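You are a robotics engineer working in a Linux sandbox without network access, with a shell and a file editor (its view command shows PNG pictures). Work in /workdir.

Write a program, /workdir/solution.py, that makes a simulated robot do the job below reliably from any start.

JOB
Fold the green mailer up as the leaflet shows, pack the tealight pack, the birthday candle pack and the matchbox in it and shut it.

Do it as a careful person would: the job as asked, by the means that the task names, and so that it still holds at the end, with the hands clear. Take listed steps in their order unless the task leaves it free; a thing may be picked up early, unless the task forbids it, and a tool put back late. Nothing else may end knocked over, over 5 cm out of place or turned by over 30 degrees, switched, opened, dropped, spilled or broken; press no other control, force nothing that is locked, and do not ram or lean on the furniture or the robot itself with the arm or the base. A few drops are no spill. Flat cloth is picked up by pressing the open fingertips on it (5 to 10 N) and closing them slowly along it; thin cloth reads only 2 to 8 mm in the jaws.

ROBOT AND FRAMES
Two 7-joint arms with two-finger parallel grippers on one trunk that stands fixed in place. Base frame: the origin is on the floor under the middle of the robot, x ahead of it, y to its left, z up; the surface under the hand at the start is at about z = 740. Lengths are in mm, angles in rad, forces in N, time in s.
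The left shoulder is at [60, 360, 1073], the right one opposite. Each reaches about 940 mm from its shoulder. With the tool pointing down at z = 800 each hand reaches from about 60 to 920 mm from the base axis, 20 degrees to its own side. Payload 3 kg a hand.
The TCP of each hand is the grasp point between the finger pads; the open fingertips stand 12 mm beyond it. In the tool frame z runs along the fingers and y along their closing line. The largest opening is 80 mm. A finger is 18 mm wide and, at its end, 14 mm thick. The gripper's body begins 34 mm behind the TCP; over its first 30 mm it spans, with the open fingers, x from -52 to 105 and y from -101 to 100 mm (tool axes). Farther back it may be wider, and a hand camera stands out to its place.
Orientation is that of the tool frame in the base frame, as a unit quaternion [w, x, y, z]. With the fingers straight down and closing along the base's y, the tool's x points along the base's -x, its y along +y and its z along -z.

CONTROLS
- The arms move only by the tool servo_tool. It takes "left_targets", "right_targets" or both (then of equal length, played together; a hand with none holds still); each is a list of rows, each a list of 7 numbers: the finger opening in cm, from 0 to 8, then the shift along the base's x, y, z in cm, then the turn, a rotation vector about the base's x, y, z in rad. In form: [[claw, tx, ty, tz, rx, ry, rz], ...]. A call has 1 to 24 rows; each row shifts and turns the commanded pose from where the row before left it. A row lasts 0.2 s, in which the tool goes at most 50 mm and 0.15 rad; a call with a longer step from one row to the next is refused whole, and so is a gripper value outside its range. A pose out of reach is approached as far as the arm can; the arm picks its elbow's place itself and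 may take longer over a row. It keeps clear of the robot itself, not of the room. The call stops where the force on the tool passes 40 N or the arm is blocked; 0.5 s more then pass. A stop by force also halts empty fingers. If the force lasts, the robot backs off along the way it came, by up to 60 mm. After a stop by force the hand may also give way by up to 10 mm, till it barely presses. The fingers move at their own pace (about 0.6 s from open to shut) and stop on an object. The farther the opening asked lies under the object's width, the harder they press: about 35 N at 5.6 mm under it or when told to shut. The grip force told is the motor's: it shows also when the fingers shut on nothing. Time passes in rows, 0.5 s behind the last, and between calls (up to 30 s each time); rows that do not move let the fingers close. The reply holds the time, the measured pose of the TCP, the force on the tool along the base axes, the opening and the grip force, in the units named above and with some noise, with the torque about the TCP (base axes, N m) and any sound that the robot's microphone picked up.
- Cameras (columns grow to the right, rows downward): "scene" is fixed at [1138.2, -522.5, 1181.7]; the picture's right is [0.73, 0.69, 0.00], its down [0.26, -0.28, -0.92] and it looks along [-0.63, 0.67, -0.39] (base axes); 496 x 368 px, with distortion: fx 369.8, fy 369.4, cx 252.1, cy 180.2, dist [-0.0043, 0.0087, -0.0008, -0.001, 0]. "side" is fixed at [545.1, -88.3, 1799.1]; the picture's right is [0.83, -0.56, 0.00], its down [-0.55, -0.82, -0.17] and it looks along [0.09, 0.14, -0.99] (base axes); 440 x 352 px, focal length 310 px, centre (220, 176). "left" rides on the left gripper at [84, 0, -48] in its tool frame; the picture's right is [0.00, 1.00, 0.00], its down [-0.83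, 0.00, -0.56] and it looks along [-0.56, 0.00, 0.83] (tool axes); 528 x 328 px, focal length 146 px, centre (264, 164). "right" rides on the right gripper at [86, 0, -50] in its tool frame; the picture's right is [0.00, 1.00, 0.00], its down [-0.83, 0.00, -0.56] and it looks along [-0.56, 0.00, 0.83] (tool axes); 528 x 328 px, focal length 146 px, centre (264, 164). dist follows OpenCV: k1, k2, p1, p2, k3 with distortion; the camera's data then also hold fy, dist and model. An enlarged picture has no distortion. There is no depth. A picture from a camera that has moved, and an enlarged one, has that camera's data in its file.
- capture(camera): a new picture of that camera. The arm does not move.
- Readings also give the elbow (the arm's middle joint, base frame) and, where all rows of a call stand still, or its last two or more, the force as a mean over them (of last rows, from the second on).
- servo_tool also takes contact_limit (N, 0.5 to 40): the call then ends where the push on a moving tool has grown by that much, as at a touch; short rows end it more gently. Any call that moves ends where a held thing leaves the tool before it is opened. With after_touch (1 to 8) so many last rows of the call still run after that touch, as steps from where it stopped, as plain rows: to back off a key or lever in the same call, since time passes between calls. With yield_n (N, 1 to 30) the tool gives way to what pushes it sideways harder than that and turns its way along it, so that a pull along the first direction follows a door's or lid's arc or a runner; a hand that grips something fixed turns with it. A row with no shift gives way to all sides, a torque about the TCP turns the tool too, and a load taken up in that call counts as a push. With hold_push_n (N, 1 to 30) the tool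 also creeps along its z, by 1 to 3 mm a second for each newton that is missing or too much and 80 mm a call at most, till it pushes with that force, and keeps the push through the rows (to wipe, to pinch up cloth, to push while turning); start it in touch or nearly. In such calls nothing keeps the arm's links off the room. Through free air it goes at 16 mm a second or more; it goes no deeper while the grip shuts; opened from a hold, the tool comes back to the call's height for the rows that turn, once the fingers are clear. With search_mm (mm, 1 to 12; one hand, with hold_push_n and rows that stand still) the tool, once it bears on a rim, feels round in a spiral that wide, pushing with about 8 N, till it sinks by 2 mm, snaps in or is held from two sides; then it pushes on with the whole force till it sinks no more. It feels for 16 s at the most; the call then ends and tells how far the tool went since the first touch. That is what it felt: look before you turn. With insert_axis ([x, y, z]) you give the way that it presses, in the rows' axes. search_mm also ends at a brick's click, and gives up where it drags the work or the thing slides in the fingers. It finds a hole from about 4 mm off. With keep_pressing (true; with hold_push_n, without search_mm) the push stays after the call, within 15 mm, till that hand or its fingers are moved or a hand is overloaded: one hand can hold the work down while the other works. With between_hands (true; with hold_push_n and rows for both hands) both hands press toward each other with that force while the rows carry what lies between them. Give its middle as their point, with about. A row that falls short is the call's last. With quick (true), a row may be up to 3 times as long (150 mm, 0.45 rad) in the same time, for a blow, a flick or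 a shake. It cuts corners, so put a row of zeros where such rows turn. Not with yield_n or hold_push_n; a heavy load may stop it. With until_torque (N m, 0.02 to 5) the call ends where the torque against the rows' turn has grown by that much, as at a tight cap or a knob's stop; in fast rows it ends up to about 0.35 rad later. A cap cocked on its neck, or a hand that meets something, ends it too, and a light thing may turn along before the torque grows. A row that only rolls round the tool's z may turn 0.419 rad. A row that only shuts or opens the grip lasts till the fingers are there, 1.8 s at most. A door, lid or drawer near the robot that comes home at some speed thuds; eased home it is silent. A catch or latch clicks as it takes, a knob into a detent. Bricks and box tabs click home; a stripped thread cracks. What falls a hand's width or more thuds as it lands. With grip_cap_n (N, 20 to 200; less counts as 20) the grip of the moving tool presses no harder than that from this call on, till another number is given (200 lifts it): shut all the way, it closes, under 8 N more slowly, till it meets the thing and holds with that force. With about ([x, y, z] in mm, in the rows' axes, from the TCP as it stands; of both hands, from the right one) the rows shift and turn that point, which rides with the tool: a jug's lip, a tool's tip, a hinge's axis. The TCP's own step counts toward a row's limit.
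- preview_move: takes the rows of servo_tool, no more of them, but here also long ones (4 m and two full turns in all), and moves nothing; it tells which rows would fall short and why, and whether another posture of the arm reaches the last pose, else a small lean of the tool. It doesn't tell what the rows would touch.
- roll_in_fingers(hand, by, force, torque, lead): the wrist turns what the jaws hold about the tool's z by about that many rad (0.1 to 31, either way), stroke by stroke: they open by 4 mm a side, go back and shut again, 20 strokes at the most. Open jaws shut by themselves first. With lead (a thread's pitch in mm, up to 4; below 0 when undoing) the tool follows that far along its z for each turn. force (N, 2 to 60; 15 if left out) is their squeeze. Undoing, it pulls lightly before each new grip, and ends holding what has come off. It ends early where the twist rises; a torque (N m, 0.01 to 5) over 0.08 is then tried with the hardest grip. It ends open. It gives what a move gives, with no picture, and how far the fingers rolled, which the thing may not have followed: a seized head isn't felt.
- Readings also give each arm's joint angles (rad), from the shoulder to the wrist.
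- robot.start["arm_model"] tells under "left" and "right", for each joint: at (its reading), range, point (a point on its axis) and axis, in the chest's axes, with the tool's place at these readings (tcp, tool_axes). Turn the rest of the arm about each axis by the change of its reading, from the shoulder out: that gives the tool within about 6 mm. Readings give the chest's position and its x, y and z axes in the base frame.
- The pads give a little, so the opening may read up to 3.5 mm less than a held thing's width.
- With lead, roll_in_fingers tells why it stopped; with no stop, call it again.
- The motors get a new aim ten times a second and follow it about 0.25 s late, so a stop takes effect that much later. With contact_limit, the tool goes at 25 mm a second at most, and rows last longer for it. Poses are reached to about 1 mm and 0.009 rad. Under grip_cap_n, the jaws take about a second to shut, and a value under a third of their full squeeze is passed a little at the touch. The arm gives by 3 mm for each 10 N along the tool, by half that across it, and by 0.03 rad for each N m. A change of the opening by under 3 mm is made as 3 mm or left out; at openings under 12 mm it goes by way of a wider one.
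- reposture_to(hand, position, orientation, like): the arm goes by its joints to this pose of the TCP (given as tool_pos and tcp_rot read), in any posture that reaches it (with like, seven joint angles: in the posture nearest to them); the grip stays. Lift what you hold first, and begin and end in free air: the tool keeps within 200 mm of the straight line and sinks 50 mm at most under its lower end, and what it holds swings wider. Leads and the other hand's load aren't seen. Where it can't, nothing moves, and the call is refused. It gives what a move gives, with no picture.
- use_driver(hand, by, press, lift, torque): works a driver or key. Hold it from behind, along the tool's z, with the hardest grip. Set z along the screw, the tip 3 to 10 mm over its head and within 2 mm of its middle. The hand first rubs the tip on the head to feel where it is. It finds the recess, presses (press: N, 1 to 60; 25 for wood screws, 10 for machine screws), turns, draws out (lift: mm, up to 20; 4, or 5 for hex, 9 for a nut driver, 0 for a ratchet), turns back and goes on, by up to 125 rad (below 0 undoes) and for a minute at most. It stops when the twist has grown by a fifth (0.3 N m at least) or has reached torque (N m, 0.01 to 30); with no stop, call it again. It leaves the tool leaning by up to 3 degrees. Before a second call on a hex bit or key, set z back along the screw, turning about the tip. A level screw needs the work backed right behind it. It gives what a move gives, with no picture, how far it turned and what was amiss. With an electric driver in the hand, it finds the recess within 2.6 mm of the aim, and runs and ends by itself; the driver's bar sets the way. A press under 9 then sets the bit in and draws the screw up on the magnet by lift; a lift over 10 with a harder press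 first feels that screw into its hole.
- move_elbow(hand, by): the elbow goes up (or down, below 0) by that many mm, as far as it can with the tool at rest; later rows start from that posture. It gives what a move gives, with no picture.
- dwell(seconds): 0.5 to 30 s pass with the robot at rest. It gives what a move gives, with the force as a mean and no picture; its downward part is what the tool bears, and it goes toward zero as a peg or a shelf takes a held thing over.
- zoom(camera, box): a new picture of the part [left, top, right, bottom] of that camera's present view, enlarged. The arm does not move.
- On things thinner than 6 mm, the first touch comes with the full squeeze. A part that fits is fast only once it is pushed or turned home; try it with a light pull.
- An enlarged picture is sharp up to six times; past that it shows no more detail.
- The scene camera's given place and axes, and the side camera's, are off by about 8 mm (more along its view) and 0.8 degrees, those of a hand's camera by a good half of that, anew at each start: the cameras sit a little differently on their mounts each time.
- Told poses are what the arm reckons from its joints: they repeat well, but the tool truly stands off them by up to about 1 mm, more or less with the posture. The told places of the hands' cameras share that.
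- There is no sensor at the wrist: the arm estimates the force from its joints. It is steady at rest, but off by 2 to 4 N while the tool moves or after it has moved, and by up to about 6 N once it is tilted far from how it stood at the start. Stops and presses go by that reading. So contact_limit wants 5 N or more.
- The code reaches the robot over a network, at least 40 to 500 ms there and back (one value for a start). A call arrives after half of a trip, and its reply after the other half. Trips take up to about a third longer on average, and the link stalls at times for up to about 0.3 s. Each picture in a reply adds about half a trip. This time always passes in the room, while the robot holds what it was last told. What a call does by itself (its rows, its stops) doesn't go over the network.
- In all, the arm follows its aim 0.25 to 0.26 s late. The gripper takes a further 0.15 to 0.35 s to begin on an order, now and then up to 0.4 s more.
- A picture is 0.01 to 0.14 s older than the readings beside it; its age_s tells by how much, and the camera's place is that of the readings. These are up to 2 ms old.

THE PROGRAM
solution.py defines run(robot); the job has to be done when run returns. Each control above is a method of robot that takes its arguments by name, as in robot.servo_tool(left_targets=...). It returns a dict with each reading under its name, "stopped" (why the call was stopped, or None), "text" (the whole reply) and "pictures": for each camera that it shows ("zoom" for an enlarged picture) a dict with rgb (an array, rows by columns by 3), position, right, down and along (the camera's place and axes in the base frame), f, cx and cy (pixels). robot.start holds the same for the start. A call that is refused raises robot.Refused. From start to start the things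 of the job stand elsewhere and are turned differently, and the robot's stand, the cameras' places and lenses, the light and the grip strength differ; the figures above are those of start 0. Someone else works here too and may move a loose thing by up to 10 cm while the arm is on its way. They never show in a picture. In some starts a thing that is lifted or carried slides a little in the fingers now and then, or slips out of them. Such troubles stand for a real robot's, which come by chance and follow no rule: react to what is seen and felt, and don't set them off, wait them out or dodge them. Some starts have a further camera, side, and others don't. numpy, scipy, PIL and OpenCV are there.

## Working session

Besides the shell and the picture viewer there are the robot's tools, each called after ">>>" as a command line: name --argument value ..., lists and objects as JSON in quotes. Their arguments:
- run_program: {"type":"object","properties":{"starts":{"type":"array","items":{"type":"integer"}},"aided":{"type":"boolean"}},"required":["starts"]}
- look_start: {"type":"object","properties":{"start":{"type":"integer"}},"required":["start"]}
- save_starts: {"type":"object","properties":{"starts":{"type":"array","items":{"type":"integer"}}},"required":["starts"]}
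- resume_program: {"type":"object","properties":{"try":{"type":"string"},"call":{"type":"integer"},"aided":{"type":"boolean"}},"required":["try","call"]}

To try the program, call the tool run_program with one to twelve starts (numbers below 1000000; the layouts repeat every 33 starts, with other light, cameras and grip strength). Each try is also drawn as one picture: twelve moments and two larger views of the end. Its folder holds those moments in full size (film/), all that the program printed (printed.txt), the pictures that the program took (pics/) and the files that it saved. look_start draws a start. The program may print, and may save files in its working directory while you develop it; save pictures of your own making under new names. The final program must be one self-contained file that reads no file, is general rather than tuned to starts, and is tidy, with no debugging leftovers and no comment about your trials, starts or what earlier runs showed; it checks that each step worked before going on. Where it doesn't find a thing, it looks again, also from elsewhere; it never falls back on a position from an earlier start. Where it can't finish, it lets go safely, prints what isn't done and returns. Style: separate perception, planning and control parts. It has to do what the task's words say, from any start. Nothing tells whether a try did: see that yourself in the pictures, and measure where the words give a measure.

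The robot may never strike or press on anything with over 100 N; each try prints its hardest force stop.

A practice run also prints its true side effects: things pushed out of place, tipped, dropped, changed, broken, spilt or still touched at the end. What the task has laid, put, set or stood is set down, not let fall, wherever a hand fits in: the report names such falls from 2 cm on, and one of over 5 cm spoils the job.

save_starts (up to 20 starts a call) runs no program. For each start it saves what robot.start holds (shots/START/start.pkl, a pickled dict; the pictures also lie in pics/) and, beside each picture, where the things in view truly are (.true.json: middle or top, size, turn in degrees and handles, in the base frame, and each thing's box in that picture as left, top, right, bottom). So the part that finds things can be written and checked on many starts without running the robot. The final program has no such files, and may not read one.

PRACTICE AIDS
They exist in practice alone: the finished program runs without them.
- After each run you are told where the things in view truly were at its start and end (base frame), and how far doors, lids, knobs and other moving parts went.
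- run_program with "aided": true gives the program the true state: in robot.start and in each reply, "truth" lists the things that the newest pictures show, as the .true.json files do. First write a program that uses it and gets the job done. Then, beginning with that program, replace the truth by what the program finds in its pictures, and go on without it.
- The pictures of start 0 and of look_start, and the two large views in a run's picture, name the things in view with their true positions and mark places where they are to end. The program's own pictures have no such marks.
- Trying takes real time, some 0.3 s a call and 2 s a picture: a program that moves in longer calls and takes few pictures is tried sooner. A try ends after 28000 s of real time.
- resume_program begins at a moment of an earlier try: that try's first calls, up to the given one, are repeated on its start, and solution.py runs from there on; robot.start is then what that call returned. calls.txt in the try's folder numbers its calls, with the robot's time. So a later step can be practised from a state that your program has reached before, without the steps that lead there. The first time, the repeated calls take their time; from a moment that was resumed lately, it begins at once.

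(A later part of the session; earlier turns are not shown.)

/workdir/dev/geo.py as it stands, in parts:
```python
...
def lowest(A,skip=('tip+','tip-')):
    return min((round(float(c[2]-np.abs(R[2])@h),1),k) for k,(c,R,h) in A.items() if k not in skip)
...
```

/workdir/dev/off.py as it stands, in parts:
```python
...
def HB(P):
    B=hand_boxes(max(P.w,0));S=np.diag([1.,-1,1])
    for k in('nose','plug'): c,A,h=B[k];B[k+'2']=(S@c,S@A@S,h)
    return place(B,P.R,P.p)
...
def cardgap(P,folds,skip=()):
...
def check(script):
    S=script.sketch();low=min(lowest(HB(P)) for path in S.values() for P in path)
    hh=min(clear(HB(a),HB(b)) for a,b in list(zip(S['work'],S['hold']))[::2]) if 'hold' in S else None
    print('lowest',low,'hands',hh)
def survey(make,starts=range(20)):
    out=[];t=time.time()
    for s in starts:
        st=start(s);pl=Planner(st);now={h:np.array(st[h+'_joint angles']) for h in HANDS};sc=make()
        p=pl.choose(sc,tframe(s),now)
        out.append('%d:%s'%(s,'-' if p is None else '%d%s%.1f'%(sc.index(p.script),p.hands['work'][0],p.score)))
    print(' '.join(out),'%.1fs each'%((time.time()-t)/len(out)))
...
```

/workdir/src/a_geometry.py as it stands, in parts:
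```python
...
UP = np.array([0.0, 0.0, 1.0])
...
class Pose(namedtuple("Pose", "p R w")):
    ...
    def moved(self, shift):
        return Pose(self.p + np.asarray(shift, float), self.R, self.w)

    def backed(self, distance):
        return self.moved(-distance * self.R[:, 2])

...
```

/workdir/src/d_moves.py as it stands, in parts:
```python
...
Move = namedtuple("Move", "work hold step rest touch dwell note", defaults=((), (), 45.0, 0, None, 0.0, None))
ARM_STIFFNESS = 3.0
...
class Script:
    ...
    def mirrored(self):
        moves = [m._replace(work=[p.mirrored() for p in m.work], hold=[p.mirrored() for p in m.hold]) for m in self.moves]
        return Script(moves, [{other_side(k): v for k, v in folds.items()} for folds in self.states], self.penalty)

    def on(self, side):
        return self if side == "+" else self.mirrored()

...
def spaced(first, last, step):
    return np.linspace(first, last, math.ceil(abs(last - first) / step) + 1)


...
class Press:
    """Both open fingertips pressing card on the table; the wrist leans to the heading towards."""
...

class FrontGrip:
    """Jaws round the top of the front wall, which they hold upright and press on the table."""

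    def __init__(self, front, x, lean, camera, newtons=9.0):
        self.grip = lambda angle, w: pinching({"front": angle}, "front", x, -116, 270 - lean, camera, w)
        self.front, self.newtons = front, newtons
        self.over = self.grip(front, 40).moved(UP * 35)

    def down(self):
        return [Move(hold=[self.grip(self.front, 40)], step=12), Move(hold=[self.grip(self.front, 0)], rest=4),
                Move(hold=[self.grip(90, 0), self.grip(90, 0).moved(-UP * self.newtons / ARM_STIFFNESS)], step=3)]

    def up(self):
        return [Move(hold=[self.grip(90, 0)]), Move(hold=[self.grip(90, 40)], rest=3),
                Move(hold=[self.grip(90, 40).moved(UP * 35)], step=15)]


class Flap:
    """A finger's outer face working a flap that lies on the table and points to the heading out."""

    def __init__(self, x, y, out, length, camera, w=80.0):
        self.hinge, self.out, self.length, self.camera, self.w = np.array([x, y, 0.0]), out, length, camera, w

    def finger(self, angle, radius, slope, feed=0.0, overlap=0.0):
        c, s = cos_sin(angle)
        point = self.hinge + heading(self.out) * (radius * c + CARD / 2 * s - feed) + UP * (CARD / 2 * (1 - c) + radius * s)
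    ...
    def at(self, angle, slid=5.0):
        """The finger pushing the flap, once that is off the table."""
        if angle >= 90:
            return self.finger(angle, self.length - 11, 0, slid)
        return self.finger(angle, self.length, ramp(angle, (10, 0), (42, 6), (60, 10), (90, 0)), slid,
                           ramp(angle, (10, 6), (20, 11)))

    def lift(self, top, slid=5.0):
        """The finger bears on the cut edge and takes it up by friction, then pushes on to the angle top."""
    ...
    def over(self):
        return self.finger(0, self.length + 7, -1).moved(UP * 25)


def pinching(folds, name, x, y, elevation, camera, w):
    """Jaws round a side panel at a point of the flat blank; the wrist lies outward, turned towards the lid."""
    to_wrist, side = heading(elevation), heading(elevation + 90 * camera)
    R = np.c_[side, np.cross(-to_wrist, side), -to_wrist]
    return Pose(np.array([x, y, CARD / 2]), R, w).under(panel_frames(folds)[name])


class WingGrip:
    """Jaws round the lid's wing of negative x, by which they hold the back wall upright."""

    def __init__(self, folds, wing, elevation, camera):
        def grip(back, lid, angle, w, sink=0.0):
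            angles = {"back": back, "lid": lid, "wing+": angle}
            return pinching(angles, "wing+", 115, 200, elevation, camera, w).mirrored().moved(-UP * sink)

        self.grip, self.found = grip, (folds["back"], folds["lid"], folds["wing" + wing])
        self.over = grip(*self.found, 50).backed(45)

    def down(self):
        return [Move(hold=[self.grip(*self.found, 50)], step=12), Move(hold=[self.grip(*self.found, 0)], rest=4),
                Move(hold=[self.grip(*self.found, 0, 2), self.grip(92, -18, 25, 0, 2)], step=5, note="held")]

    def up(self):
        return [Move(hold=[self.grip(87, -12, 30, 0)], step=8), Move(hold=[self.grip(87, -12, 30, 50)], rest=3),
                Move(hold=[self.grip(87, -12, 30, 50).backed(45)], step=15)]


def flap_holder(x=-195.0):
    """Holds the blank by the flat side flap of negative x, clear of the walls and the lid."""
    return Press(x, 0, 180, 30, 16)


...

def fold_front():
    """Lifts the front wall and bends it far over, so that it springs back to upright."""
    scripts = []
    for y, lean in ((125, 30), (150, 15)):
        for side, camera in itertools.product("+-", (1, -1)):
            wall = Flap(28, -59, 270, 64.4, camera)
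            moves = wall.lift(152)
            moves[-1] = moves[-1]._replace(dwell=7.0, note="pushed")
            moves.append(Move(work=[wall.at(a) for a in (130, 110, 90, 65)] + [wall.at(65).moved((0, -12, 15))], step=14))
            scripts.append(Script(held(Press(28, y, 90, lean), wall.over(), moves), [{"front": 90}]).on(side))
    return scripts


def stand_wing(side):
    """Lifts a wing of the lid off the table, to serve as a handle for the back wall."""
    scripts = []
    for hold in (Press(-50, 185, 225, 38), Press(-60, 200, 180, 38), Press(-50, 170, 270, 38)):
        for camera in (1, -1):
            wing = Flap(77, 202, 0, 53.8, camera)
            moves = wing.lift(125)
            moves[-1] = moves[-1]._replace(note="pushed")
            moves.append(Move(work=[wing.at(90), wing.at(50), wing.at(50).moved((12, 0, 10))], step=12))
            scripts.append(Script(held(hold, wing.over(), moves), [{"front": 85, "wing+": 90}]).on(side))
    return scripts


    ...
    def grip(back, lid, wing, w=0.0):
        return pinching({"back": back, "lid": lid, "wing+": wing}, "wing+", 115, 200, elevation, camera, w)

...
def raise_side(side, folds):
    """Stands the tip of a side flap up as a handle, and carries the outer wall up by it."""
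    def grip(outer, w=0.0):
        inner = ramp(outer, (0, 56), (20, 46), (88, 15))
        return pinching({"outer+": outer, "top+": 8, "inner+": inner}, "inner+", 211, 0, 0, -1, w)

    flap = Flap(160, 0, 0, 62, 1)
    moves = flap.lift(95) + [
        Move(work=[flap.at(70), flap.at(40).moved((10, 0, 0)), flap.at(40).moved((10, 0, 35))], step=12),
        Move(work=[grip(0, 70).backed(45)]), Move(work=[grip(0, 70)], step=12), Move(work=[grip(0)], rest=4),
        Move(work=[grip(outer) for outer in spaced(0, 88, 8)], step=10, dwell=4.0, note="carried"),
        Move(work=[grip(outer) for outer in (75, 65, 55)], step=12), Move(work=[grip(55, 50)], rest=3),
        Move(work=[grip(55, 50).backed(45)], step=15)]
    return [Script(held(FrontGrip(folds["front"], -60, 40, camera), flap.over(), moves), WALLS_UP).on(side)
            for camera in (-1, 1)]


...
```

>>> run_program --starts '[0,1,3,4,7,9]' --aided true

```text
start 0: the program ran to its end; ended at 69 s after 27 calls; force stops 0; side effects: none; picture: runs/057_start0/film.png
truly, at the start (base frame, mm): green mailer middle [518.0, 186.0, 741.0], turned -23.0 degrees; tealight pack middle [647.0, -114.0, 749.0], turned 82.0 degrees; green mailer inside top [519.0, 190.0, 743.0], turned -23.0 degrees; birthday candle pack middle [774.0, -51.0, 748.0], turned -132.0 degrees; matchbox middle [760.0, 27.0, 748.0], turned -127.0 degrees; green mailer back wall middle [553.0, 270.0, 741.0], turned to -0.0 degrees (shut 90.0, open 0.0); green mailer left back ear middle [450.0, 312.0, 741.0], turned to 0.0 degrees (shut 90.0, open 0.0); green mailer lid middle [588.0, 353.0, 741.0], turned to -0.0 degrees (shut 90.0, open 0.0); green mailer right back ear middle [655.0, 226.0, 741.0],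 turned to 0.0 degrees (shut 90.0, open 0.0); green mailer left outer wall middle [406.0, 233.0, 741.0], turned to -0.0 degrees (shut 90.0, open 0.0); green mailer left lid wing middle [495.0, 393.0, 741.0], turned to 0.0 degrees (shut 90.0, open 0.0); green mailer right outer wall middle [629.0, 139.0, 741.0], turned to -0.0 degrees (shut 90.0, open 0.0); green mailer right lid wing middle [681.0, 315.0, 741.0], turned to 0.0 degrees (shut 90.0, open 0.0); green mailer left wall top middle [373.0, 246.0, 741.0], turned to 0.0 degrees (shut 90.0, open 0.0); green mailer front wall middle [483.0, 102.0, 741.0], turned to 0.0 degrees (shut 90.0, open 0.0); green mailer right wall top middle [663.0, 125.0, 741.0], turned to 0.0 degrees (shut 90.0, open 0.0)
truly, at the end (base frame, mm): green mailer middle [521.0, 190.0, 742.0], turned -22.0 degrees; tealight pack middle [647.0, -114.0, 749.0], turned 82.0 degrees; green mailer inside top [522.0, 193.0, 743.0], turned -22.0 degrees; birthday candle pack middle [774.0, -51.0, 748.0], turned -132.0 degrees; matchbox middle [760.0, 27.0, 748.0], turned -127.0 degrees; green mailer front wall middle [498.0, 133.0, 774.0], turned to 86.2 degrees (shut 90.0, open 0.0); green mailer right front ear middle [600.0, 88.0, 772.0], turned to -9.7 degrees (shut 90.0, open 0.0); green mailer back wall middle [555.0, 275.0, 742.0], turned to -0.0 degrees (shut 90.0, open 0.0); green mailer lid middle [588.0, 358.0, 742.0], turned to 0.3 degrees (shut 90.0, open 0.0); green mailer right back ear middle [658.0, 232.0, 742.0], turned to 0.0 degrees (shut 90.0, open 0.0); green mailer right lid wing middle [682.0, 321.0, 742.0], turned to 0.1 degrees (shut 90.0, open 0.0); green mailer left front ear middle [394.0, 170.0, 772.0], turned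 to -9.7 degrees (shut 90.0, open 0.0); green mailer left back ear middle [451.0, 315.0, 742.0], turned to 0.0 degrees (shut 90.0, open 0.0); green mailer left lid wing middle [495.0, 396.0, 742.0], turned to 0.0 degrees (shut 90.0, open 0.0); green mailer right outer wall middle [633.0, 145.0, 742.0], turned to 0.0 degrees (shut 90.0, open 0.0); green mailer tuck flap middle [620.0, 438.0, 742.0], turned to 0.0 degrees (shut 90.0, open 0.0)
truly, parts that move: green mailer back wall turns from 90 (shut) to 0 (open) degrees: -0 at the start, -0 to 6.7 on the way, -0 at the end; green mailer left back ear turns from 90 (shut) to 0 (open) degrees: 0 at the start, 0 to 0 on the way, 0 at the end; green mailer lid turns from 90 (shut) to 0 (open) degrees: -0 at the start, -0 to 0.5 on the way, 0.3 at the end; green mailer right back ear turns from 90 (shut) to 0 (open) degrees: 0 at the start, 0 to 0 on the way, 0 at the end; green mailer left outer wall turns from 90 (shut) to 0 (open) degrees: -0 at the start, -0 to -0 on the way, -0 at the end; green mailer left lid wing turns from 90 (shut) to 0 (open) degrees: 0 at the start, 0 to 0 on the way, 0 at the end; green mailer right outer wall turns from 90 (shut) to 0 (open) degrees: -0 at the start, -0 to -0 on the way, 0 at the end; green mailer right lid wing turns from 90 (shut) to 0 (open) degrees: 0 at the start, 0 to 0.1 on the way, 0.1 at the end
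plan (0, {'work': 'right', 'hold': 'left'}, 1.04) 0.6s
#15 caught | back=3 front=28 | box [0.7 9.2 4. ] 1 3 | l[ 0.1 11.7  8.6] r[  1.6 -18.4   3.7] w 80.0 77.4
#19 pushed | front=147 fe+=-24 fe-=-24 | box [1.5 7.3 1. ] 1 0 | l[ 0.   7.5 11.4] r[ 0.6 -4.3  8.9] w 80.0 79.4
#24 front done | front=86 fe+=-10 fe-=-10 | box [1.3 5.1 2. ] 1 0 | l[ 1.1  0.  -1.9] r[ 0.9 -0.6 -2.7] w 80.0 80.0
#27 waited | front=86 fe+=-10 fe-=-10 | box [1.3 5.1 2. ] 1 0 | l[ 1.  -0.6 -0.9] r[ 0.8 -1.  -1.8] w 80.0 80.0

start 1: the program ran to its end; ended at 72 s after 27 calls; force stops 0; side effects: none; picture: runs/057_start1/film.png
truly, at the start (base frame, mm): green mailer middle [487.0, 160.0, 741.0], turned -45.0 degrees; tealight pack middle [768.0, -180.0, 749.0], turned 103.0 degrees; green mailer inside top [490.0, 163.0, 743.0], turned -45.0 degrees; birthday candle pack middle [710.0, -76.0, 748.0], turned -157.0 degrees; matchbox middle [873.0, -143.0, 748.0], turned 173.0 degrees; green mailer left back ear middle [473.0, 303.0, 741.0], turned to 0.0 degrees (shut 90.0, open 0.0); green mailer left lid wing middle [545.0, 360.0, 741.0], turned to 0.0 degrees (shut 90.0, open 0.0); green mailer back wall middle [552.0, 225.0, 741.0], turned to -0.0 degrees (shut 90.0, open 0.0); green mailer lid middle [616.0, 288.0, 741.0], turned to -0.0 degrees (shut 90.0, open 0.0); green mailer left outer wall middle [402.0, 247.0, 741.0], turned to -0.0 degrees (shut 90.0, open 0.0); green mailer tuck flap middle [677.0, 348.0, 741.0], turned to -0.0 degrees (shut 90.0, open 0.0); green mailer left wall top middle [377.0, 272.0, 741.0], turned to 0.0 degrees (shut 90.0, open 0.0); green mailer right lid wing middle [687.0, 216.0, 741.0], turned to 0.0 degrees (shut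 90.0, open 0.0); green mailer right back ear middle [629.0, 145.0, 741.0], turned to 0.0 degrees (shut 90.0, open 0.0); green mailer left inner wall middle [352.0, 297.0, 741.0], turned to 0.0 degrees (shut 90.0, open 0.0); green mailer left front ear middle [344.0, 176.0, 741.0], turned to -0.0 degrees (shut 90.0, open 0.0)
truly, at the end (base frame, mm): green mailer middle [558.0, 236.0, 742.0], turned -43.0 degrees; tealight pack middle [768.0, -180.0, 749.0], turned 103.0 degrees; green mailer inside top [561.0, 239.0, 743.0], turned -43.0 degrees; birthday candle pack middle [710.0, -76.0, 748.0], turned -157.0 degrees; matchbox middle [873.0, -143.0, 748.0], turned 173.0 degrees; green mailer back wall middle [621.0, 303.0, 742.0], turned to 0.0 degrees (shut 90.0, open 0.0); green mailer front wall middle [497.0, 170.0, 750.0], turned to 14.4 degrees (shut 90.0, open 0.0); green mailer right outer wall middle [647.0, 153.0, 742.0], turned to 0.0 degrees (shut 90.0, open 0.0); green mailer right back ear middle [701.0, 226.0, 742.0], turned to 0.2 degrees (shut 90.0, open 0.0); green mailer right front ear middle [579.0, 95.0, 749.0], turned to 0.0 degrees (shut 90.0, open 0.0); green mailer right wall top middle [673.0, 129.0, 742.0], turned to -0.0 degrees (shut 90.0, open 0.0); green mailer left outer wall middle [470.0, 319.0, 742.0], turned to 0.0 degrees (shut 90.0, open 0.0); green mailer left back ear middle [539.0, 378.0, 742.0], turned to 0.1 degrees (shut 90.0, open 0.0); green mailer right inner wall middle [699.0, 105.0, 742.0], turned to -0.0 degrees (shut 90.0, open 0.0); green mailer left front ear middle [416.0, 247.0, 749.0], turned to 0.0 degrees (shut 90.0, open 0.0); green mailer lid middle [682.0, 368.0, 742.0], turned to 0.0 degrees (shut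 90.0, open 0.0)
truly, parts that move: green mailer left back ear turns from 90 (shut) to 0 (open) degrees: 0 at the start, 0 to 0.1 on the way, 0.1 at the end; green mailer left lid wing turns from 90 (shut) to 0 (open) degrees: 0 at the start, 0 to 0.1 on the way, 0.1 at the end; green mailer back wall turns from 90 (shut) to 0 (open) degrees: -0 at the start, -0 to 10.1 on the way, 0 at the end; green mailer lid turns from 90 (shut) to 0 (open) degrees: -0 at the start, -0 to 0.7 on the way, 0 at the end; green mailer left outer wall turns from 90 (shut) to 0 (open) degrees: -0 at the start, -0 to -0 on the way, 0 at the end; green mailer tuck flap turns from 90 (shut) to 0 (open) degrees: -0 at the start, -0 to -0 on the way, 0 at the end; green mailer left wall top turns from 90 (shut) to 0 (open) degrees: 0 at the start, 0 to 0 on the way, 0 at the end; green mailer right lid wing turns from 90 (shut) to 0 (open) degrees: 0 at the start, 0 to 0.1 on the way, 0.1 at the end
plan (0, {'work': 'right', 'hold': 'left'}, 1.03) 0.6s
#15 caught | back=10 lid=1 front=6 | box [ 0.  13.9 13. ] 0 10 | l[-3.8  5.6 10.3] r[  0.1 -11.1   1.8] w 80.0 77.8
#19 pushed | front=25 | box [ -3.  104.4   1. ] 2 0 | l[-3.2  3.9  8.6] r[ 1.2 -7.2  2.1] w 80.0 78.6
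#24 front done | front=14 | box [ -3.8 103.7   2. ] 2 0 | l[-1.6 -1.4 -1.4] r[ 0.7  2.  -2.2] w 80.0 80.0
#27 waited | front=14 | box [ -3.8 103.7   2. ] 2 0 | l[-2.  -0.6  0.3] r[ 0.2  1.3 -0.9] w 80.0 80.0

start 3: the program ran to its end; ended at 73 s after 27 calls; force stops 0; side effects: none; picture: runs/057_start3/film.png
truly, at the start (base frame, mm): green mailer middle [536.0, 137.0, 741.0], turned -42.0 degrees; tealight pack middle [819.0, 45.0, 749.0], turned -17.0 degrees; green mailer inside top [539.0, 140.0, 743.0], turned -42.0 degrees; birthday candle pack middle [788.0, -153.0, 748.0], turned -92.0 degrees; matchbox middle [642.0, -120.0, 748.0], turned 81.0 degrees; green mailer back wall middle [597.0, 205.0, 741.0], turned to -0.0 degrees (shut 90.0, open 0.0); green mailer left back ear middle [514.0, 278.0, 741.0], turned to 0.0 degrees (shut 90.0, open 0.0); green mailer lid middle [657.0, 272.0, 741.0], turned to -0.0 degrees (shut 90.0, open 0.0); green mailer left lid wing middle [582.0, 340.0, 741.0], turned to 0.0 degrees (shut 90.0, open 0.0); green mailer left outer wall middle [446.0, 218.0, 741.0], turned to -0.0 degrees (shut 90.0, open 0.0); green mailer right back ear middle [679.0, 130.0, 741.0], turned to 0.0 degrees (shut 90.0, open 0.0); green mailer right lid wing middle [733.0, 205.0, 741.0], turned to 0.0 degrees (shut 90.0, open 0.0); green mailer left wall top middle [419.0, 242.0, 741.0], turned to 0.0 degrees (shut 90.0, open 0.0); green mailer tuck flap middle [715.0, 336.0, 741.0], turned to -0.0 degrees (shut 90.0, open 0.0); green mailer right outer wall middle [626.0, 56.0, 741.0], turned to -0.0 degrees (shut 90.0, open 0.0); green mailer left inner wall middle [393.0, 265.0, 741.0], turned to 0.0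 degrees (shut 90.0, open 0.0)
truly, at the end (base frame, mm): green mailer middle [580.0, 191.0, 741.0], turned -41.0 degrees; tealight pack middle [819.0, 45.0, 749.0], turned -17.0 degrees; green mailer inside top [583.0, 194.0, 743.0], turned -41.0 degrees; birthday candle pack middle [788.0, -153.0, 748.0], turned -92.0 degrees; matchbox middle [642.0, -120.0, 748.0], turned 81.0 degrees; green mailer back wall middle [641.0, 259.0, 742.0], turned to 0.1 degrees (shut 90.0, open 0.0); green mailer right back ear middle [723.0, 185.0, 742.0], turned to 0.1 degrees (shut 90.0, open 0.0); green mailer right outer wall middle [671.0, 111.0, 742.0], turned to 0.1 degrees (shut 90.0, open 0.0); green mailer lid middle [700.0, 327.0, 742.0], turned to -0.1 degrees (shut 90.0, open 0.0); green mailer right wall top middle [698.0, 87.0, 742.0], turned to -0.1 degrees (shut 90.0, open 0.0); green mailer front wall middle [520.0, 122.0, 742.0], turned to 0.2 degrees (shut 90.0, open 0.0); green mailer right lid wing middle [777.0, 260.0, 742.0], turned to 0.1 degrees (shut 90.0, open 0.0); green mailer left back ear middle [556.0, 332.0, 742.0], turned to 0.0 degrees (shut 90.0, open 0.0); green mailer right front ear middle [604.0, 50.0, 742.0], turned to 0.1 degrees (shut 90.0, open 0.0); green mailer left outer wall middle [490.0, 271.0, 742.0], turned to 0.0 degrees (shut 90.0, open 0.0); green mailer right inner wall middle [724.0, 64.0, 742.0], turned to -0.0 degrees (shut 90.0, open 0.0)
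truly, parts that move: green mailer back wall turns from 90 (shut) to 0 (open) degrees: -0 at the start, -0 to 9.7 on the way, 0.1 at the end; green mailer left back ear turns from 90 (shut) to 0 (open) degrees: 0 at the start, 0 to 0 on the way, 0 at the end; green mailer lid turns from 90 (shut) to 0 (open) degrees: -0 at the start, -0.1 to 0.4 on the way, -0.1 at the end; green mailer left lid wing turns from 90 (shut) to 0 (open) degrees: 0 at the start, 0 to 0 on the way, 0 at the end; green mailer left outer wall turns from 90 (shut) to 0 (open) degrees: -0 at the start, -0 to -0 on the way, 0 at the end; green mailer right back ear turns from 90 (shut) to 0 (open) degrees: 0 at the start, 0 to 0.1 on the way, 0.1 at the end; green mailer right lid wing turns from 90 (shut) to 0 (open) degrees: 0 at the start, 0 to 0.1 on the way, 0.1 at the end; green mailer left wall top turns from 90 (shut) to 0 (open) degrees: 0 at the start, 0 to 0 on the way, 0 at the end
plan (0, {'work': 'right', 'hold': 'left'}, 1.03) 0.6s
#15 caught | back=10 front=6 | box [ 0.2 14.9 12. ] 1 10 | l[ 0.1  7.6 11.1] r[  1.2 -12.3   1.5] w 79.9 77.7
#19 pushed |  | box [-2.4 70.3  2. ] 1 0 | l[ 0.9  2.8 11.4] r[0.2 1.  0.3] w 79.9 79.9
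#24 front done |  | box [-3.1 69.6  1. ] 1 0 | l[0.4 0.2 1.4] r[-0.5  0.7 -0.6] w 79.9 79.9
#27 waited |  | box [-3.1 69.6  1. ] 1 0 | l[-0.2 -1.4  2.8] r[-0.2  1.1  0.2] w 79.9 79.9

start 4: the program ran to its end; ended at 70 s after 28 calls; force stops 0; side effects: none; picture: runs/057_start4/film.png
truly, at the start (base frame, mm): green mailer middle [524.0, 130.0, 741.0], turned -62.0 degrees; tealight pack middle [771.0, -16.0, 749.0], turned 12.0 degrees; green mailer inside top [527.0, 132.0, 743.0], turned -62.0 degrees; birthday candle pack middle [809.0, -125.0, 748.0], turned -90.0 degrees; matchbox middle [682.0, -143.0, 748.0], turned -123.0 degrees; green mailer left outer wall middle [467.0, 237.0, 741.0], turned to -0.0 degrees (shut 90.0, open 0.0); green mailer left wall top middle [450.0, 269.0, 741.0], turned to 0.0 degrees (shut 90.0, open 0.0); green mailer left back ear middle [551.0, 271.0, 741.0], turned to 0.0 degrees (shut 90.0, open 0.0); green mailer left front ear middle [392.0, 186.0, 741.0], turned to -0.0 degrees (shut 90.0, open 0.0); green mailer left inner wall middle [434.0, 300.0, 741.0], turned to 0.0 degrees (shut 90.0, open 0.0); green mailer back wall middle [605.0, 173.0, 741.0], turned to -0.0 degrees (shut 90.0, open 0.0); green mailer front wall middle [443.0, 87.0, 741.0], turned to 0.0 degrees (shut 90.0, open 0.0); green mailer left lid wing middle [637.0, 305.0, 741.0], turned to 0.0 degrees (shut 90.0, open 0.0); green mailer lid middle [684.0, 215.0, 741.0], turned to -0.0 degrees (shut 90.0, open 0.0); green mailer right outer wall middle [580.0, 23.0, 741.0], turned to -0.0 degrees (shut 90.0, open 0.0); green mailer right back ear middle [655.0, 74.0, 741.0], turned to 0.0 degrees (shut 90.0, open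 0.0)
truly, at the end (base frame, mm): green mailer middle [579.0, 164.0, 742.0], turned -59.0 degrees; tealight pack middle [784.0, -15.0, 749.0], turned 4.0 degrees; green mailer inside top [583.0, 166.0, 743.0], turned -59.0 degrees; birthday candle pack middle [809.0, -125.0, 748.0], turned -90.0 degrees; matchbox middle [682.0, -143.0, 748.0], turned -123.0 degrees; green mailer back wall middle [658.0, 211.0, 741.0], turned to 0.2 degrees (shut 90.0, open 0.0); green mailer right back ear middle [714.0, 115.0, 742.0], turned to 0.0 degrees (shut 90.0, open 0.0); green mailer right outer wall middle [641.0, 60.0, 742.0], turned to 0.1 degrees (shut 90.0, open 0.0); green mailer lid middle [735.0, 257.0, 742.0], turned to 0.2 degrees (shut 90.0, open 0.0); green mailer front wall middle [501.0, 117.0, 742.0], turned to -0.7 degrees (shut 90.0, open 0.0); green mailer right wall top middle [660.0, 29.0, 742.0], turned to -0.1 degrees (shut 90.0, open 0.0); green mailer right lid wing middle [787.0, 171.0, 742.0], turned to 0.1 degrees (shut 90.0, open 0.0); green mailer left back ear middle [600.0, 306.0, 742.0], turned to 0.0 degrees (shut 90.0, open 0.0); green mailer right front ear middle [559.0, 22.0, 742.0], turned to -0.1 degrees (shut 90.0, open 0.0); green mailer left outer wall middle [517.0, 268.0, 742.0], turned to 0.2 degrees (shut 90.0, open 0.0); green mailer right inner wall middle [678.0, -1.0, 742.0], turned to -0.0 degrees (shut 90.0, open 0.0)
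truly, parts that move: green mailer left outer wall turns from 90 (shut) to 0 (open) degrees: -0 at the start, -0 to 0.2 on the way, 0.2 at the end; green mailer left wall top turns from 90 (shut) to 0 (open) degrees: 0 at the start, 0 to 0 on the way, 0 at the end; green mailer left back ear turns from 90 (shut) to 0 (open) degrees: 0 at the start, 0 to 0 on the way, 0 at the end; green mailer left front ear turns from 90 (shut) to 0 (open) degrees: -0 at the start, -0.1 to -0 on the way, -0.1 at the end; green mailer left inner wall turns from 90 (shut) to 0 (open) degrees: 0 at the start, 0 to 0 on the way, 0 at the end; green mailer back wall turns from 90 (shut) to 0 (open) degrees: -0 at the start, -0 to 10.1 on the way, 0.2 at the end; green mailer front wall turns from 90 (shut) to 0 (open) degrees: 0 at the start, -0.7 to 5.2 on the way, -0.7 at the end; green mailer left lid wing turns from 90 (shut) to 0 (open) degrees: 0 at the start, 0 to 0.1 on the way, 0.1 at the end
plan (0, {'work': 'right', 'hold': 'left'}, 1.01) 0.7s
#16 caught | back=10 front=5 lid=1 | box [-1.5 18.2 13. ] 1 11 | l[2.2 4.6 8.1] r[  0.6 -10.5   0.6] w 80.1 79.0
#20 pushed | front=-1 | box [-3.5 65.7  2. ] 3 0 | l[2.4 1.7 9.1] r[-1.5 -1.   1.1] w 80.1 80.1
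#25 front done | front=-1 | box [-3.9 64.8  2. ] 3 0 | l[ 2.5 -0.1  0.5] r[-0.9 -0.4  0.6] w 80.1 80.1
#28 waited | front=-1 | box [-3.9 64.8  2. ] 3 0 | l[ 2.2 -0.1  1.2] r[-1.1 -0.2  0.7] w 80.1 80.1

start 7: the program ran to its end; ended at 77 s after 27 calls; force stops 0; side effects: none; picture: runs/057_start7/film.png
truly, at the start (base frame, mm): green mailer middle [618.0, 115.0, 741.0], turned -6.0 degrees; tealight pack middle [586.0, -100.0, 749.0], turned -86.0 degrees; green mailer inside top [618.0, 119.0, 743.0], turned -6.0 degrees; birthday candle pack middle [727.0, -175.0, 748.0], turned 139.0 degrees; matchbox middle [750.0, -105.0, 748.0], turned -24.0 degrees; green mailer left back ear middle [517.0, 216.0, 741.0], turned to 0.0 degrees (shut 90.0, open 0.0); green mailer left outer wall middle [498.0, 128.0, 741.0], turned to -0.0 degrees (shut 90.0, open 0.0); green mailer back wall middle [628.0, 206.0, 741.0], turned to -0.0 degrees (shut 90.0, open 0.0); green mailer left wall top middle [462.0, 132.0, 741.0], turned to 0.0 degrees (shut 90.0, open 0.0); green mailer left lid wing middle [537.0, 307.0, 741.0], turned to 0.0 degrees (shut 90.0, open 0.0); green mailer left inner wall middle [427.0, 135.0, 741.0], turned to 0.0 degrees (shut 90.0, open 0.0); green mailer lid middle [637.0, 295.0, 741.0], turned to -0.0 degrees (shut 90.0, open 0.0); green mailer left front ear middle [498.0, 37.0, 741.0], turned to -0.0 degrees (shut 90.0, open 0.0); green mailer front wall middle [608.0, 24.0, 741.0], turned to 0.0 degrees (shut 90.0, open 0.0); green mailer right back ear middle [738.0, 193.0, 741.0], turned to 0.0 degrees (shut 90.0, open 0.0); green mailer right outer wall middle [738.0, 102.0, 741.0], turned to -0.0 degrees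 (shut 90.0, open 0.0)
truly, at the end (base frame, mm): green mailer middle [619.0, 118.0, 742.0], turned -5.0 degrees; tealight pack middle [586.0, -100.0, 749.0], turned -86.0 degrees; green mailer inside top [619.0, 122.0, 743.0], turned -5.0 degrees; birthday candle pack middle [727.0, -175.0, 748.0], turned 139.0 degrees; matchbox middle [750.0, -105.0, 748.0], turned -24.0 degrees; green mailer front wall middle [613.0, 57.0, 774.0], turned to 85.6 degrees (shut 90.0, open 0.0); green mailer right front ear middle [723.0, 43.0, 772.0], turned to -7.3 degrees (shut 90.0, open 0.0); green mailer back wall middle [627.0, 209.0, 742.0], turned to -0.0 degrees (shut 90.0, open 0.0); green mailer lid middle [635.0, 299.0, 742.0], turned to 0.2 degrees (shut 90.0, open 0.0); green mailer right back ear middle [738.0, 197.0, 742.0], turned to 0.0 degrees (shut 90.0, open 0.0); green mailer right lid wing middle [736.0, 290.0, 742.0], turned to 0.1 degrees (shut 90.0, open 0.0); green mailer left front ear middle [502.0, 64.0, 772.0], turned to -7.3 degrees (shut 90.0, open 0.0); green mailer left back ear middle [516.0, 218.0, 742.0], turned to 0.0 degrees (shut 90.0, open 0.0); green mailer left lid wing middle [535.0, 309.0, 742.0], turned to 0.0 degrees (shut 90.0, open 0.0); green mailer tuck flap middle [643.0, 384.0, 742.0], turned to -0.0 degrees (shut 90.0, open 0.0); green mailer right outer wall middle [739.0, 107.0, 742.0], turned to 0.0 degrees (shut 90.0, open 0.0)
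truly, parts that move: green mailer left back ear turns from 90 (shut) to 0 (open) degrees: 0 at the start, 0 to 0 on the way, 0 at the end; green mailer left outer wall turns from 90 (shut) to 0 (open) degrees: -0 at the start, -0 to -0 on the way, -0 at the end; green mailer back wall turns from 90 (shut) to 0 (open) degrees: -0 at the start, -0 to 8.9 on the way, -0 at the end; green mailer left wall top turns from 90 (shut) to 0 (open) degrees: 0 at the start, 0 to 0 on the way, 0 at the end; green mailer left lid wing turns from 90 (shut) to 0 (open) degrees: 0 at the start, 0 to 0 on the way, 0 at the end; green mailer left inner wall turns from 90 (shut) to 0 (open) degrees: 0 at the start, 0 to 0 on the way, 0 at the end; green mailer lid turns from 90 (shut) to 0 (open) degrees: -0 at the start, -0 to 0.6 on the way, 0.2 at the end; green mailer left front ear turns from 90 (shut) to 0 (open) degrees: -0 at the start, -19.5 to -0 on the way, -7.3 at the end
plan (0, {'work': 'right', 'hold': 'left'}, 1.05) 0.6s
#15 caught | back=9 front=12 | box [ 1.1  8.4 11. ] 1 9 | l[-0.5 12.7  8.7] r[ -0.6 -17.8   3. ] w 80.1 77.4
#19 pushed | fe-=-20 front=145 fe+=-20 | box [1.3 6.4 1. ] 1 0 | l[0.3 9.  8.4] r[-1.6 -5.4  7.8] w 80.1 79.4
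#24 front done | fe-=-7 front=86 fe+=-7 | box [0.7 3.3 2. ] 1 0 | l[-0.1  1.6 -1.2] r[-1.3  0.6 -0.4] w 80.1 80.1
#27 waited | fe-=-7 front=86 fe+=-7 | box [0.7 3.3 2. ] 1 0 | l[-0.9  1.8 -1. ] r[-1.2  0.4  0.7] w 80.1 80.1

start 9: the program ran to its end; ended at 69 s after 27 calls; force stops 0; side effects: none; picture: runs/057_start9/film.png
truly, at the start (base frame, mm): green mailer middle [520.0, 238.0, 741.0], turned -32.0 degrees; tealight pack middle [802.0, 17.0, 749.0], turned 26.0 degrees; green mailer inside top [522.0, 242.0, 743.0], turned -32.0 degrees; birthday candle pack middle [851.0, -93.0, 748.0], turned -78.0 degrees; matchbox middle [765.0, 203.0, 748.0], turned 138.0 degrees; green mailer left back ear middle [473.0, 373.0, 741.0], turned to 0.0 degrees (shut 90.0, open 0.0); green mailer right front ear middle [567.0, 103.0, 741.0], turned to -0.0 degrees (shut 90.0, open 0.0); green mailer left outer wall middle [417.0, 302.0, 741.0], turned to -0.0 degrees (shut 90.0, open 0.0); green mailer back wall middle [568.0, 316.0, 741.0], turned to -0.0 degrees (shut 90.0, open 0.0); green mailer left wall top middle [387.0, 321.0, 741.0], turned to 0.0 degrees (shut 90.0, open 0.0); green mailer left lid wing middle [530.0, 446.0, 741.0], turned to 0.0 degrees (shut 90.0, open 0.0); green mailer left inner wall middle [357.0, 339.0, 741.0], turned to 0.0 degrees (shut 90.0, open 0.0); green mailer lid middle [615.0, 393.0, 741.0], turned to -0.0 degrees (shut 90.0, open 0.0); green mailer left front ear middle [378.0, 220.0, 741.0], turned to -0.0 degrees (shut 90.0, open 0.0); green mailer front wall middle [472.0, 161.0, 741.0], turned to 0.0 degrees (shut 90.0, open 0.0); green mailer right back ear middle [662.0, 257.0, 741.0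], turned to 0.0 degrees (shut 90.0, open 0.0)
truly, at the end (base frame, mm): green mailer middle [522.0, 242.0, 742.0], turned -32.0 degrees; tealight pack middle [802.0, 17.0, 749.0], turned 26.0 degrees; green mailer inside top [524.0, 245.0, 743.0], turned -32.0 degrees; birthday candle pack middle [851.0, -93.0, 748.0], turned -78.0 degrees; matchbox middle [765.0, 203.0, 748.0], turned 138.0 degrees; green mailer front wall middle [490.0, 190.0, 774.0], turned to 85.2 degrees (shut 90.0, open 0.0); green mailer right front ear middle [583.0, 129.0, 772.0], turned to -6.8 degrees (shut 90.0, open 0.0); green mailer back wall middle [570.0, 320.0, 742.0], turned to -0.0 degrees (shut 90.0, open 0.0); green mailer lid middle [617.0, 397.0, 742.0], turned to 0.2 degrees (shut 90.0, open 0.0); green mailer right back ear middle [664.0, 260.0, 742.0], turned to 0.0 degrees (shut 90.0, open 0.0); green mailer right lid wing middle [704.0, 344.0, 742.0], turned to 0.1 degrees (shut 90.0, open 0.0); green mailer left front ear middle [394.0, 245.0, 772.0], turned to -6.8 degrees (shut 90.0, open 0.0); green mailer left back ear middle [475.0, 377.0, 742.0], turned to 0.0 degrees (shut 90.0, open 0.0); green mailer left lid wing middle [532.0, 450.0, 742.0], turned to 0.0 degrees (shut 90.0, open 0.0); green mailer right outer wall middle [625.0, 179.0, 742.0], turned to -0.0 degrees (shut 90.0, open 0.0); green mailer tuck flap middle [663.0, 470.0, 742.0], turned to -0.0 degrees (shut 90.0, open 0.0)
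truly, parts that move: green mailer left back ear turns from 90 (shut) to 0 (open) degrees: 0 at the start, 0 to 0 on the way, 0 at the end; green mailer right front ear turns from 90 (shut) to 0 (open) degrees: -0 at the start, -19.3 to -0 on the way, -6.8 at the end; green mailer left outer wall turns from 90 (shut) to 0 (open) degrees: -0 at the start, -0 to -0 on the way, -0 at the end; green mailer back wall turns from 90 (shut) to 0 (open) degrees: -0 at the start, -0 to 1.8 on the way, -0 at the end; green mailer left wall top turns from 90 (shut) to 0 (open) degrees: 0 at the start, 0 to 0 on the way, 0 at the end; green mailer left lid wing turns from 90 (shut) to 0 (open) degrees: 0 at the start, 0 to 0 on the way, 0 at the end; green mailer left inner wall turns from 90 (shut) to 0 (open) degrees: 0 at the start, 0 to 0 on the way, 0 at the end; green mailer lid turns from 90 (shut) to 0 (open) degrees: -0 at the start, -0 to 0.5 on the way, 0.2 at the end
plan (0, {'work': 'right', 'hold': 'left'}, 1.03) 0.5s
#15 caught | back=1 front=35 | box [0.1 9.4 3. ] 1 1 | l[0.6 9.9 9.6] r[  1.5 -10.9   1.2] w 79.9 78.1
#19 pushed | fe+=-19 fe-=-19 front=145 | box [0.3 7.2 1. ] -0 0 | l[-0.   6.7 10.9] r[-0.5 -5.8  6.6] w 79.9 79.1
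#24 front done | fe+=-7 fe-=-7 front=85 | box [-0.4  4.4  2. ] -0 0 | l[ 0.1 -1.3 -1.5] r[ 0.8  0.4 -1.8] w 79.9 79.9
#27 waited | fe+=-7 fe-=-7 front=85 | box [-0.4  4.4  2. ] -0 0 | l[-0.5 -0.5 -1.1] r[-0.2 -0.7 -1. ] w 79.9 79.9
```

```bash
cd /workdir; python3 - <<'E'
import re
s=open('src/d_moves.py').read()
a=s.index('def fold_front');b=s.index('def stand_wing')
s=s[:a]+'''def fold_front():
    """Lifts the front wall and bends it far over, so that it springs back to upright. The holding
    hand starts on the base and then makes room."""
    scripts = []
    for y, lean in ((125, 30), (150, 15)):
        for side, camera in itertools.product("+-", (1, -1)):
            wall, near, far = Flap(28, -59, 270, 64.4, camera), Press(28, 45, 90, 30), Press(28, y, 90, lean)
            moves = [Move(work=[wall.over()], hold=[near.over]), *near.down(), *wall.lift(62),
                     Move(work=[wall.at(45), wall.at(30, -8)], step=8), *near.up(), Move(hold=[far.over]), *far.down(),
                     Move(work=[wall.at(a) for a in spaced(30, 154, 10)], step=8, dwell=7.0, note="pushed"),
                     Move(work=[wall.at(a) for a in (130, 110, 90, 65)] + [wall.at(65).moved((0, -12, 15))], step=14),
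                     *far.up()]
            scripts.append(Script(moves, [{"front": 90}]).on(side))
    return scripts


'''+s[b:]
a=s.index('class WingGrip');b=s.index('def flap_holder')
s=s[:a]+s[b:]
a=s.index('class FrontGrip');b=s.index('class Flap')
s=s[:a]+'''class WallGrip:
    """Jaws round a wall, which they hold upright and press on the table; grip gives their pose
    for an angle of the wall and an opening."""

    def __init__(self, grip, angle, newtons=9.0):
        self.grip, self.angle, self.sink = grip, angle, UP * newtons / ARM_STIFFNESS
        self.over = grip(angle, 40).backed(30).moved(UP * 15)

    def down(self):
        return [Move(hold=[self.grip(self.angle, 40)], step=12), Move(hold=[self.grip(self.angle, 0)], rest=4),
                Move(hold=[self.grip(self.angle, 0).moved(-self.sink / 2), self.grip(90, 0).moved(-self.sink)], step=3)]

    def up(self):
        return [Move(hold=[self.grip(90, 0)]), Move(hold=[self.grip(90, 40)], rest=3),
                Move(hold=[self.grip(90, 40).backed(30).moved(UP * 15)], step=15)]


def front_grip(folds, x, lean, camera):
    return WallGrip(lambda angle, w: pinching({"front": angle}, "front", x, -116, 270 - lean, camera, w), folds["front"])


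def ear_grip(folds, elevation):
    """Holds the back wall by its ear of negative x, as long as that is not turned in."""
    return WallGrip(lambda angle, w: pinching({"back": angle}, "back_ear+", 127, 98, elevation, -1, w).mirrored(),
                    folds["back"], 12.0)


'''+s[b:]
s=s.replace('FrontGrip(folds["front"], -60, 40, camera)','front_grip(folds, -60, 40, camera)')
open('src/d_moves.py','w').write(s)
E
cat > /tmp/t.py <<'E'
exec(open('/workdir/dev/off.py').read())
for sc in fold_front()[:2]: check(sc)
for el in (30,40,50,60):
    h=ear_grip({'back':78},el)
    print(el,h.grip(90,0).R[:,0],lowest(HB(h.grip(78,40))),lowest(HB(h.grip(90,0))))
    for wing in(0,48,70): print('  ',wing,cardgap(h.grip(78,40),{'front':85,'back':78,'lid':-9,'wing-':wing},('tip+','tip-')),cardgap(h.grip(90,0),{'front':85,'back':90,'lid':-9,'wing-':wing},('tip+','tip-')))
survey(fold_front)
E
python3 /tmp/t.py
```

```text
lowest (12.6, 'fin+') hands (14.6, 'palm3', 'cam')
lowest (12.6, 'fin+') hands (14.6, 'palm3', 'cam')
30 [-0.5 -0.  -0.9] (-28.3, 'cam') (-25.7, 'cam')
   0 [(-7.5, 'inner-', 'cam'), (9.5, 'wing-', 'blk'), (18.1, 'back_ear-', 'palm')] [(-5.9, 'inner-', 'cam'), (4.5, 'back_ear-', 'fin-'), (9.5, 'wing-', 'blk')]
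   48 [(-7.5, 'inner-', 'cam'), (18.1, 'back_ear-', 'palm'), (26.5, 'wing-', 'blk')] [(-5.9, 'inner-', 'cam'), (4.5, 'back_ear-', 'fin-'), (26.5, 'wing-', 'blk')]
   70 [(-7.5, 'inner-', 'cam'), (18.1, 'back_ear-', 'palm'), (36.6, 'outer-', 'fin-')] [(-5.9, 'inner-', 'cam'), (4.5, 'back_ear-', 'fin-'), (28.1, 'front_ear-', 'palm')]
40 [-0.6 -0.  -0.8] (-11.0, 'cam') (-8.1, 'cam')
   0 [(-3.5, 'inner-', 'cam'), (-0.5, 'wing-', 'blk'), (18.2, 'back_ear-', 'palm')] [(-3.6, 'inner-', 'cam'), (-0.5, 'wing-', 'blk'), (4.5, 'back_ear-', 'fin-')]
   48 [(-3.5, 'inner-', 'cam'), (16.8, 'wing-', 'blk'), (18.2, 'back_ear-', 'palm')] [(-3.6, 'inner-', 'cam'), (4.5, 'back_ear-', 'fin-'), (16.8, 'wing-', 'blk')]
   70 [(-3.5, 'inner-', 'cam'), (18.2, 'back_ear-', 'palm'), (32.0, 'wing-', 'blk')] [(-3.6, 'inner-', 'cam'), (4.5, 'back_ear-', 'fin-'), (28.2, 'front_ear-', 'palm')]
50 [-0.8 -0.  -0.6] (5.7, 'cam') (9.0, 'cam')
   0 [(-7.4, 'wing-', 'blk'), (9.0, 'inner-', 'cam'), (18.7, 'back_ear-', 'palm')] [(-7.4, 'wing-', 'blk'), (4.5, 'back_ear-', 'fin-'), (8.0, 'inner-', 'cam')]
   48 [(8.8, 'wing-', 'blk'), (9.0, 'inner-', 'cam'), (18.7, 'back_ear-', 'palm')] [(4.5, 'back_ear-', 'fin-'), (8.0, 'inner-', 'cam'), (8.8, 'wing-', 'blk')]
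   70 [(9.0, 'inner-', 'cam'), (18.7, 'back_ear-', 'palm'), (22.0, 'wing-', 'blk')] [(4.5, 'back_ear-', 'fin-'), (8.0, 'inner-', 'cam'), (22.0, 'wing-', 'blk')]
60 [-0.9 -0.  -0.5] (23.3, 'cam') (27.0, 'cam')
   0 [(-12.1, 'wing-', 'blk'), (19.6, 'back_ear-', 'palm'), (21.0, 'lid', 'blk')] [(-12.1, 'wing-', 'blk'), (4.5, 'back_ear-', 'fin+'), (21.0, 'lid', 'blk')]
   48 [(2.1, 'wing-', 'blk'), (19.6, 'back_ear-', 'palm'), (21.0, 'lid', 'blk')] [(2.1, 'wing-', 'blk'), (4.5, 'back_ear-', 'fin+'), (21.0, 'lid', 'blk')]
   70 [(12.7, 'wing-', 'blk'), (19.6, 'back_ear-', 'palm'), (21.0, 'lid', 'blk')] [(4.5, 'back_ear-', 'fin+'), (12.7, 'wing-', 'blk'), (21.0, 'lid', 'blk')]
0:0r1.0 1:0r1.0 2:1l1.0 3:0r1.0 4:0r1.0 5:0r0.6 6:3l0.9 7:0r1.0 8:0r0.9 9:0r1.0 10:0r0.7 11:0r1.0 12:0r1.0 13:0r1.0 14:0r1.0 15:0r1.0 16:1r1.0 17:0r1.0 18:0r1.0 19:1r1.0 0.6s each
```

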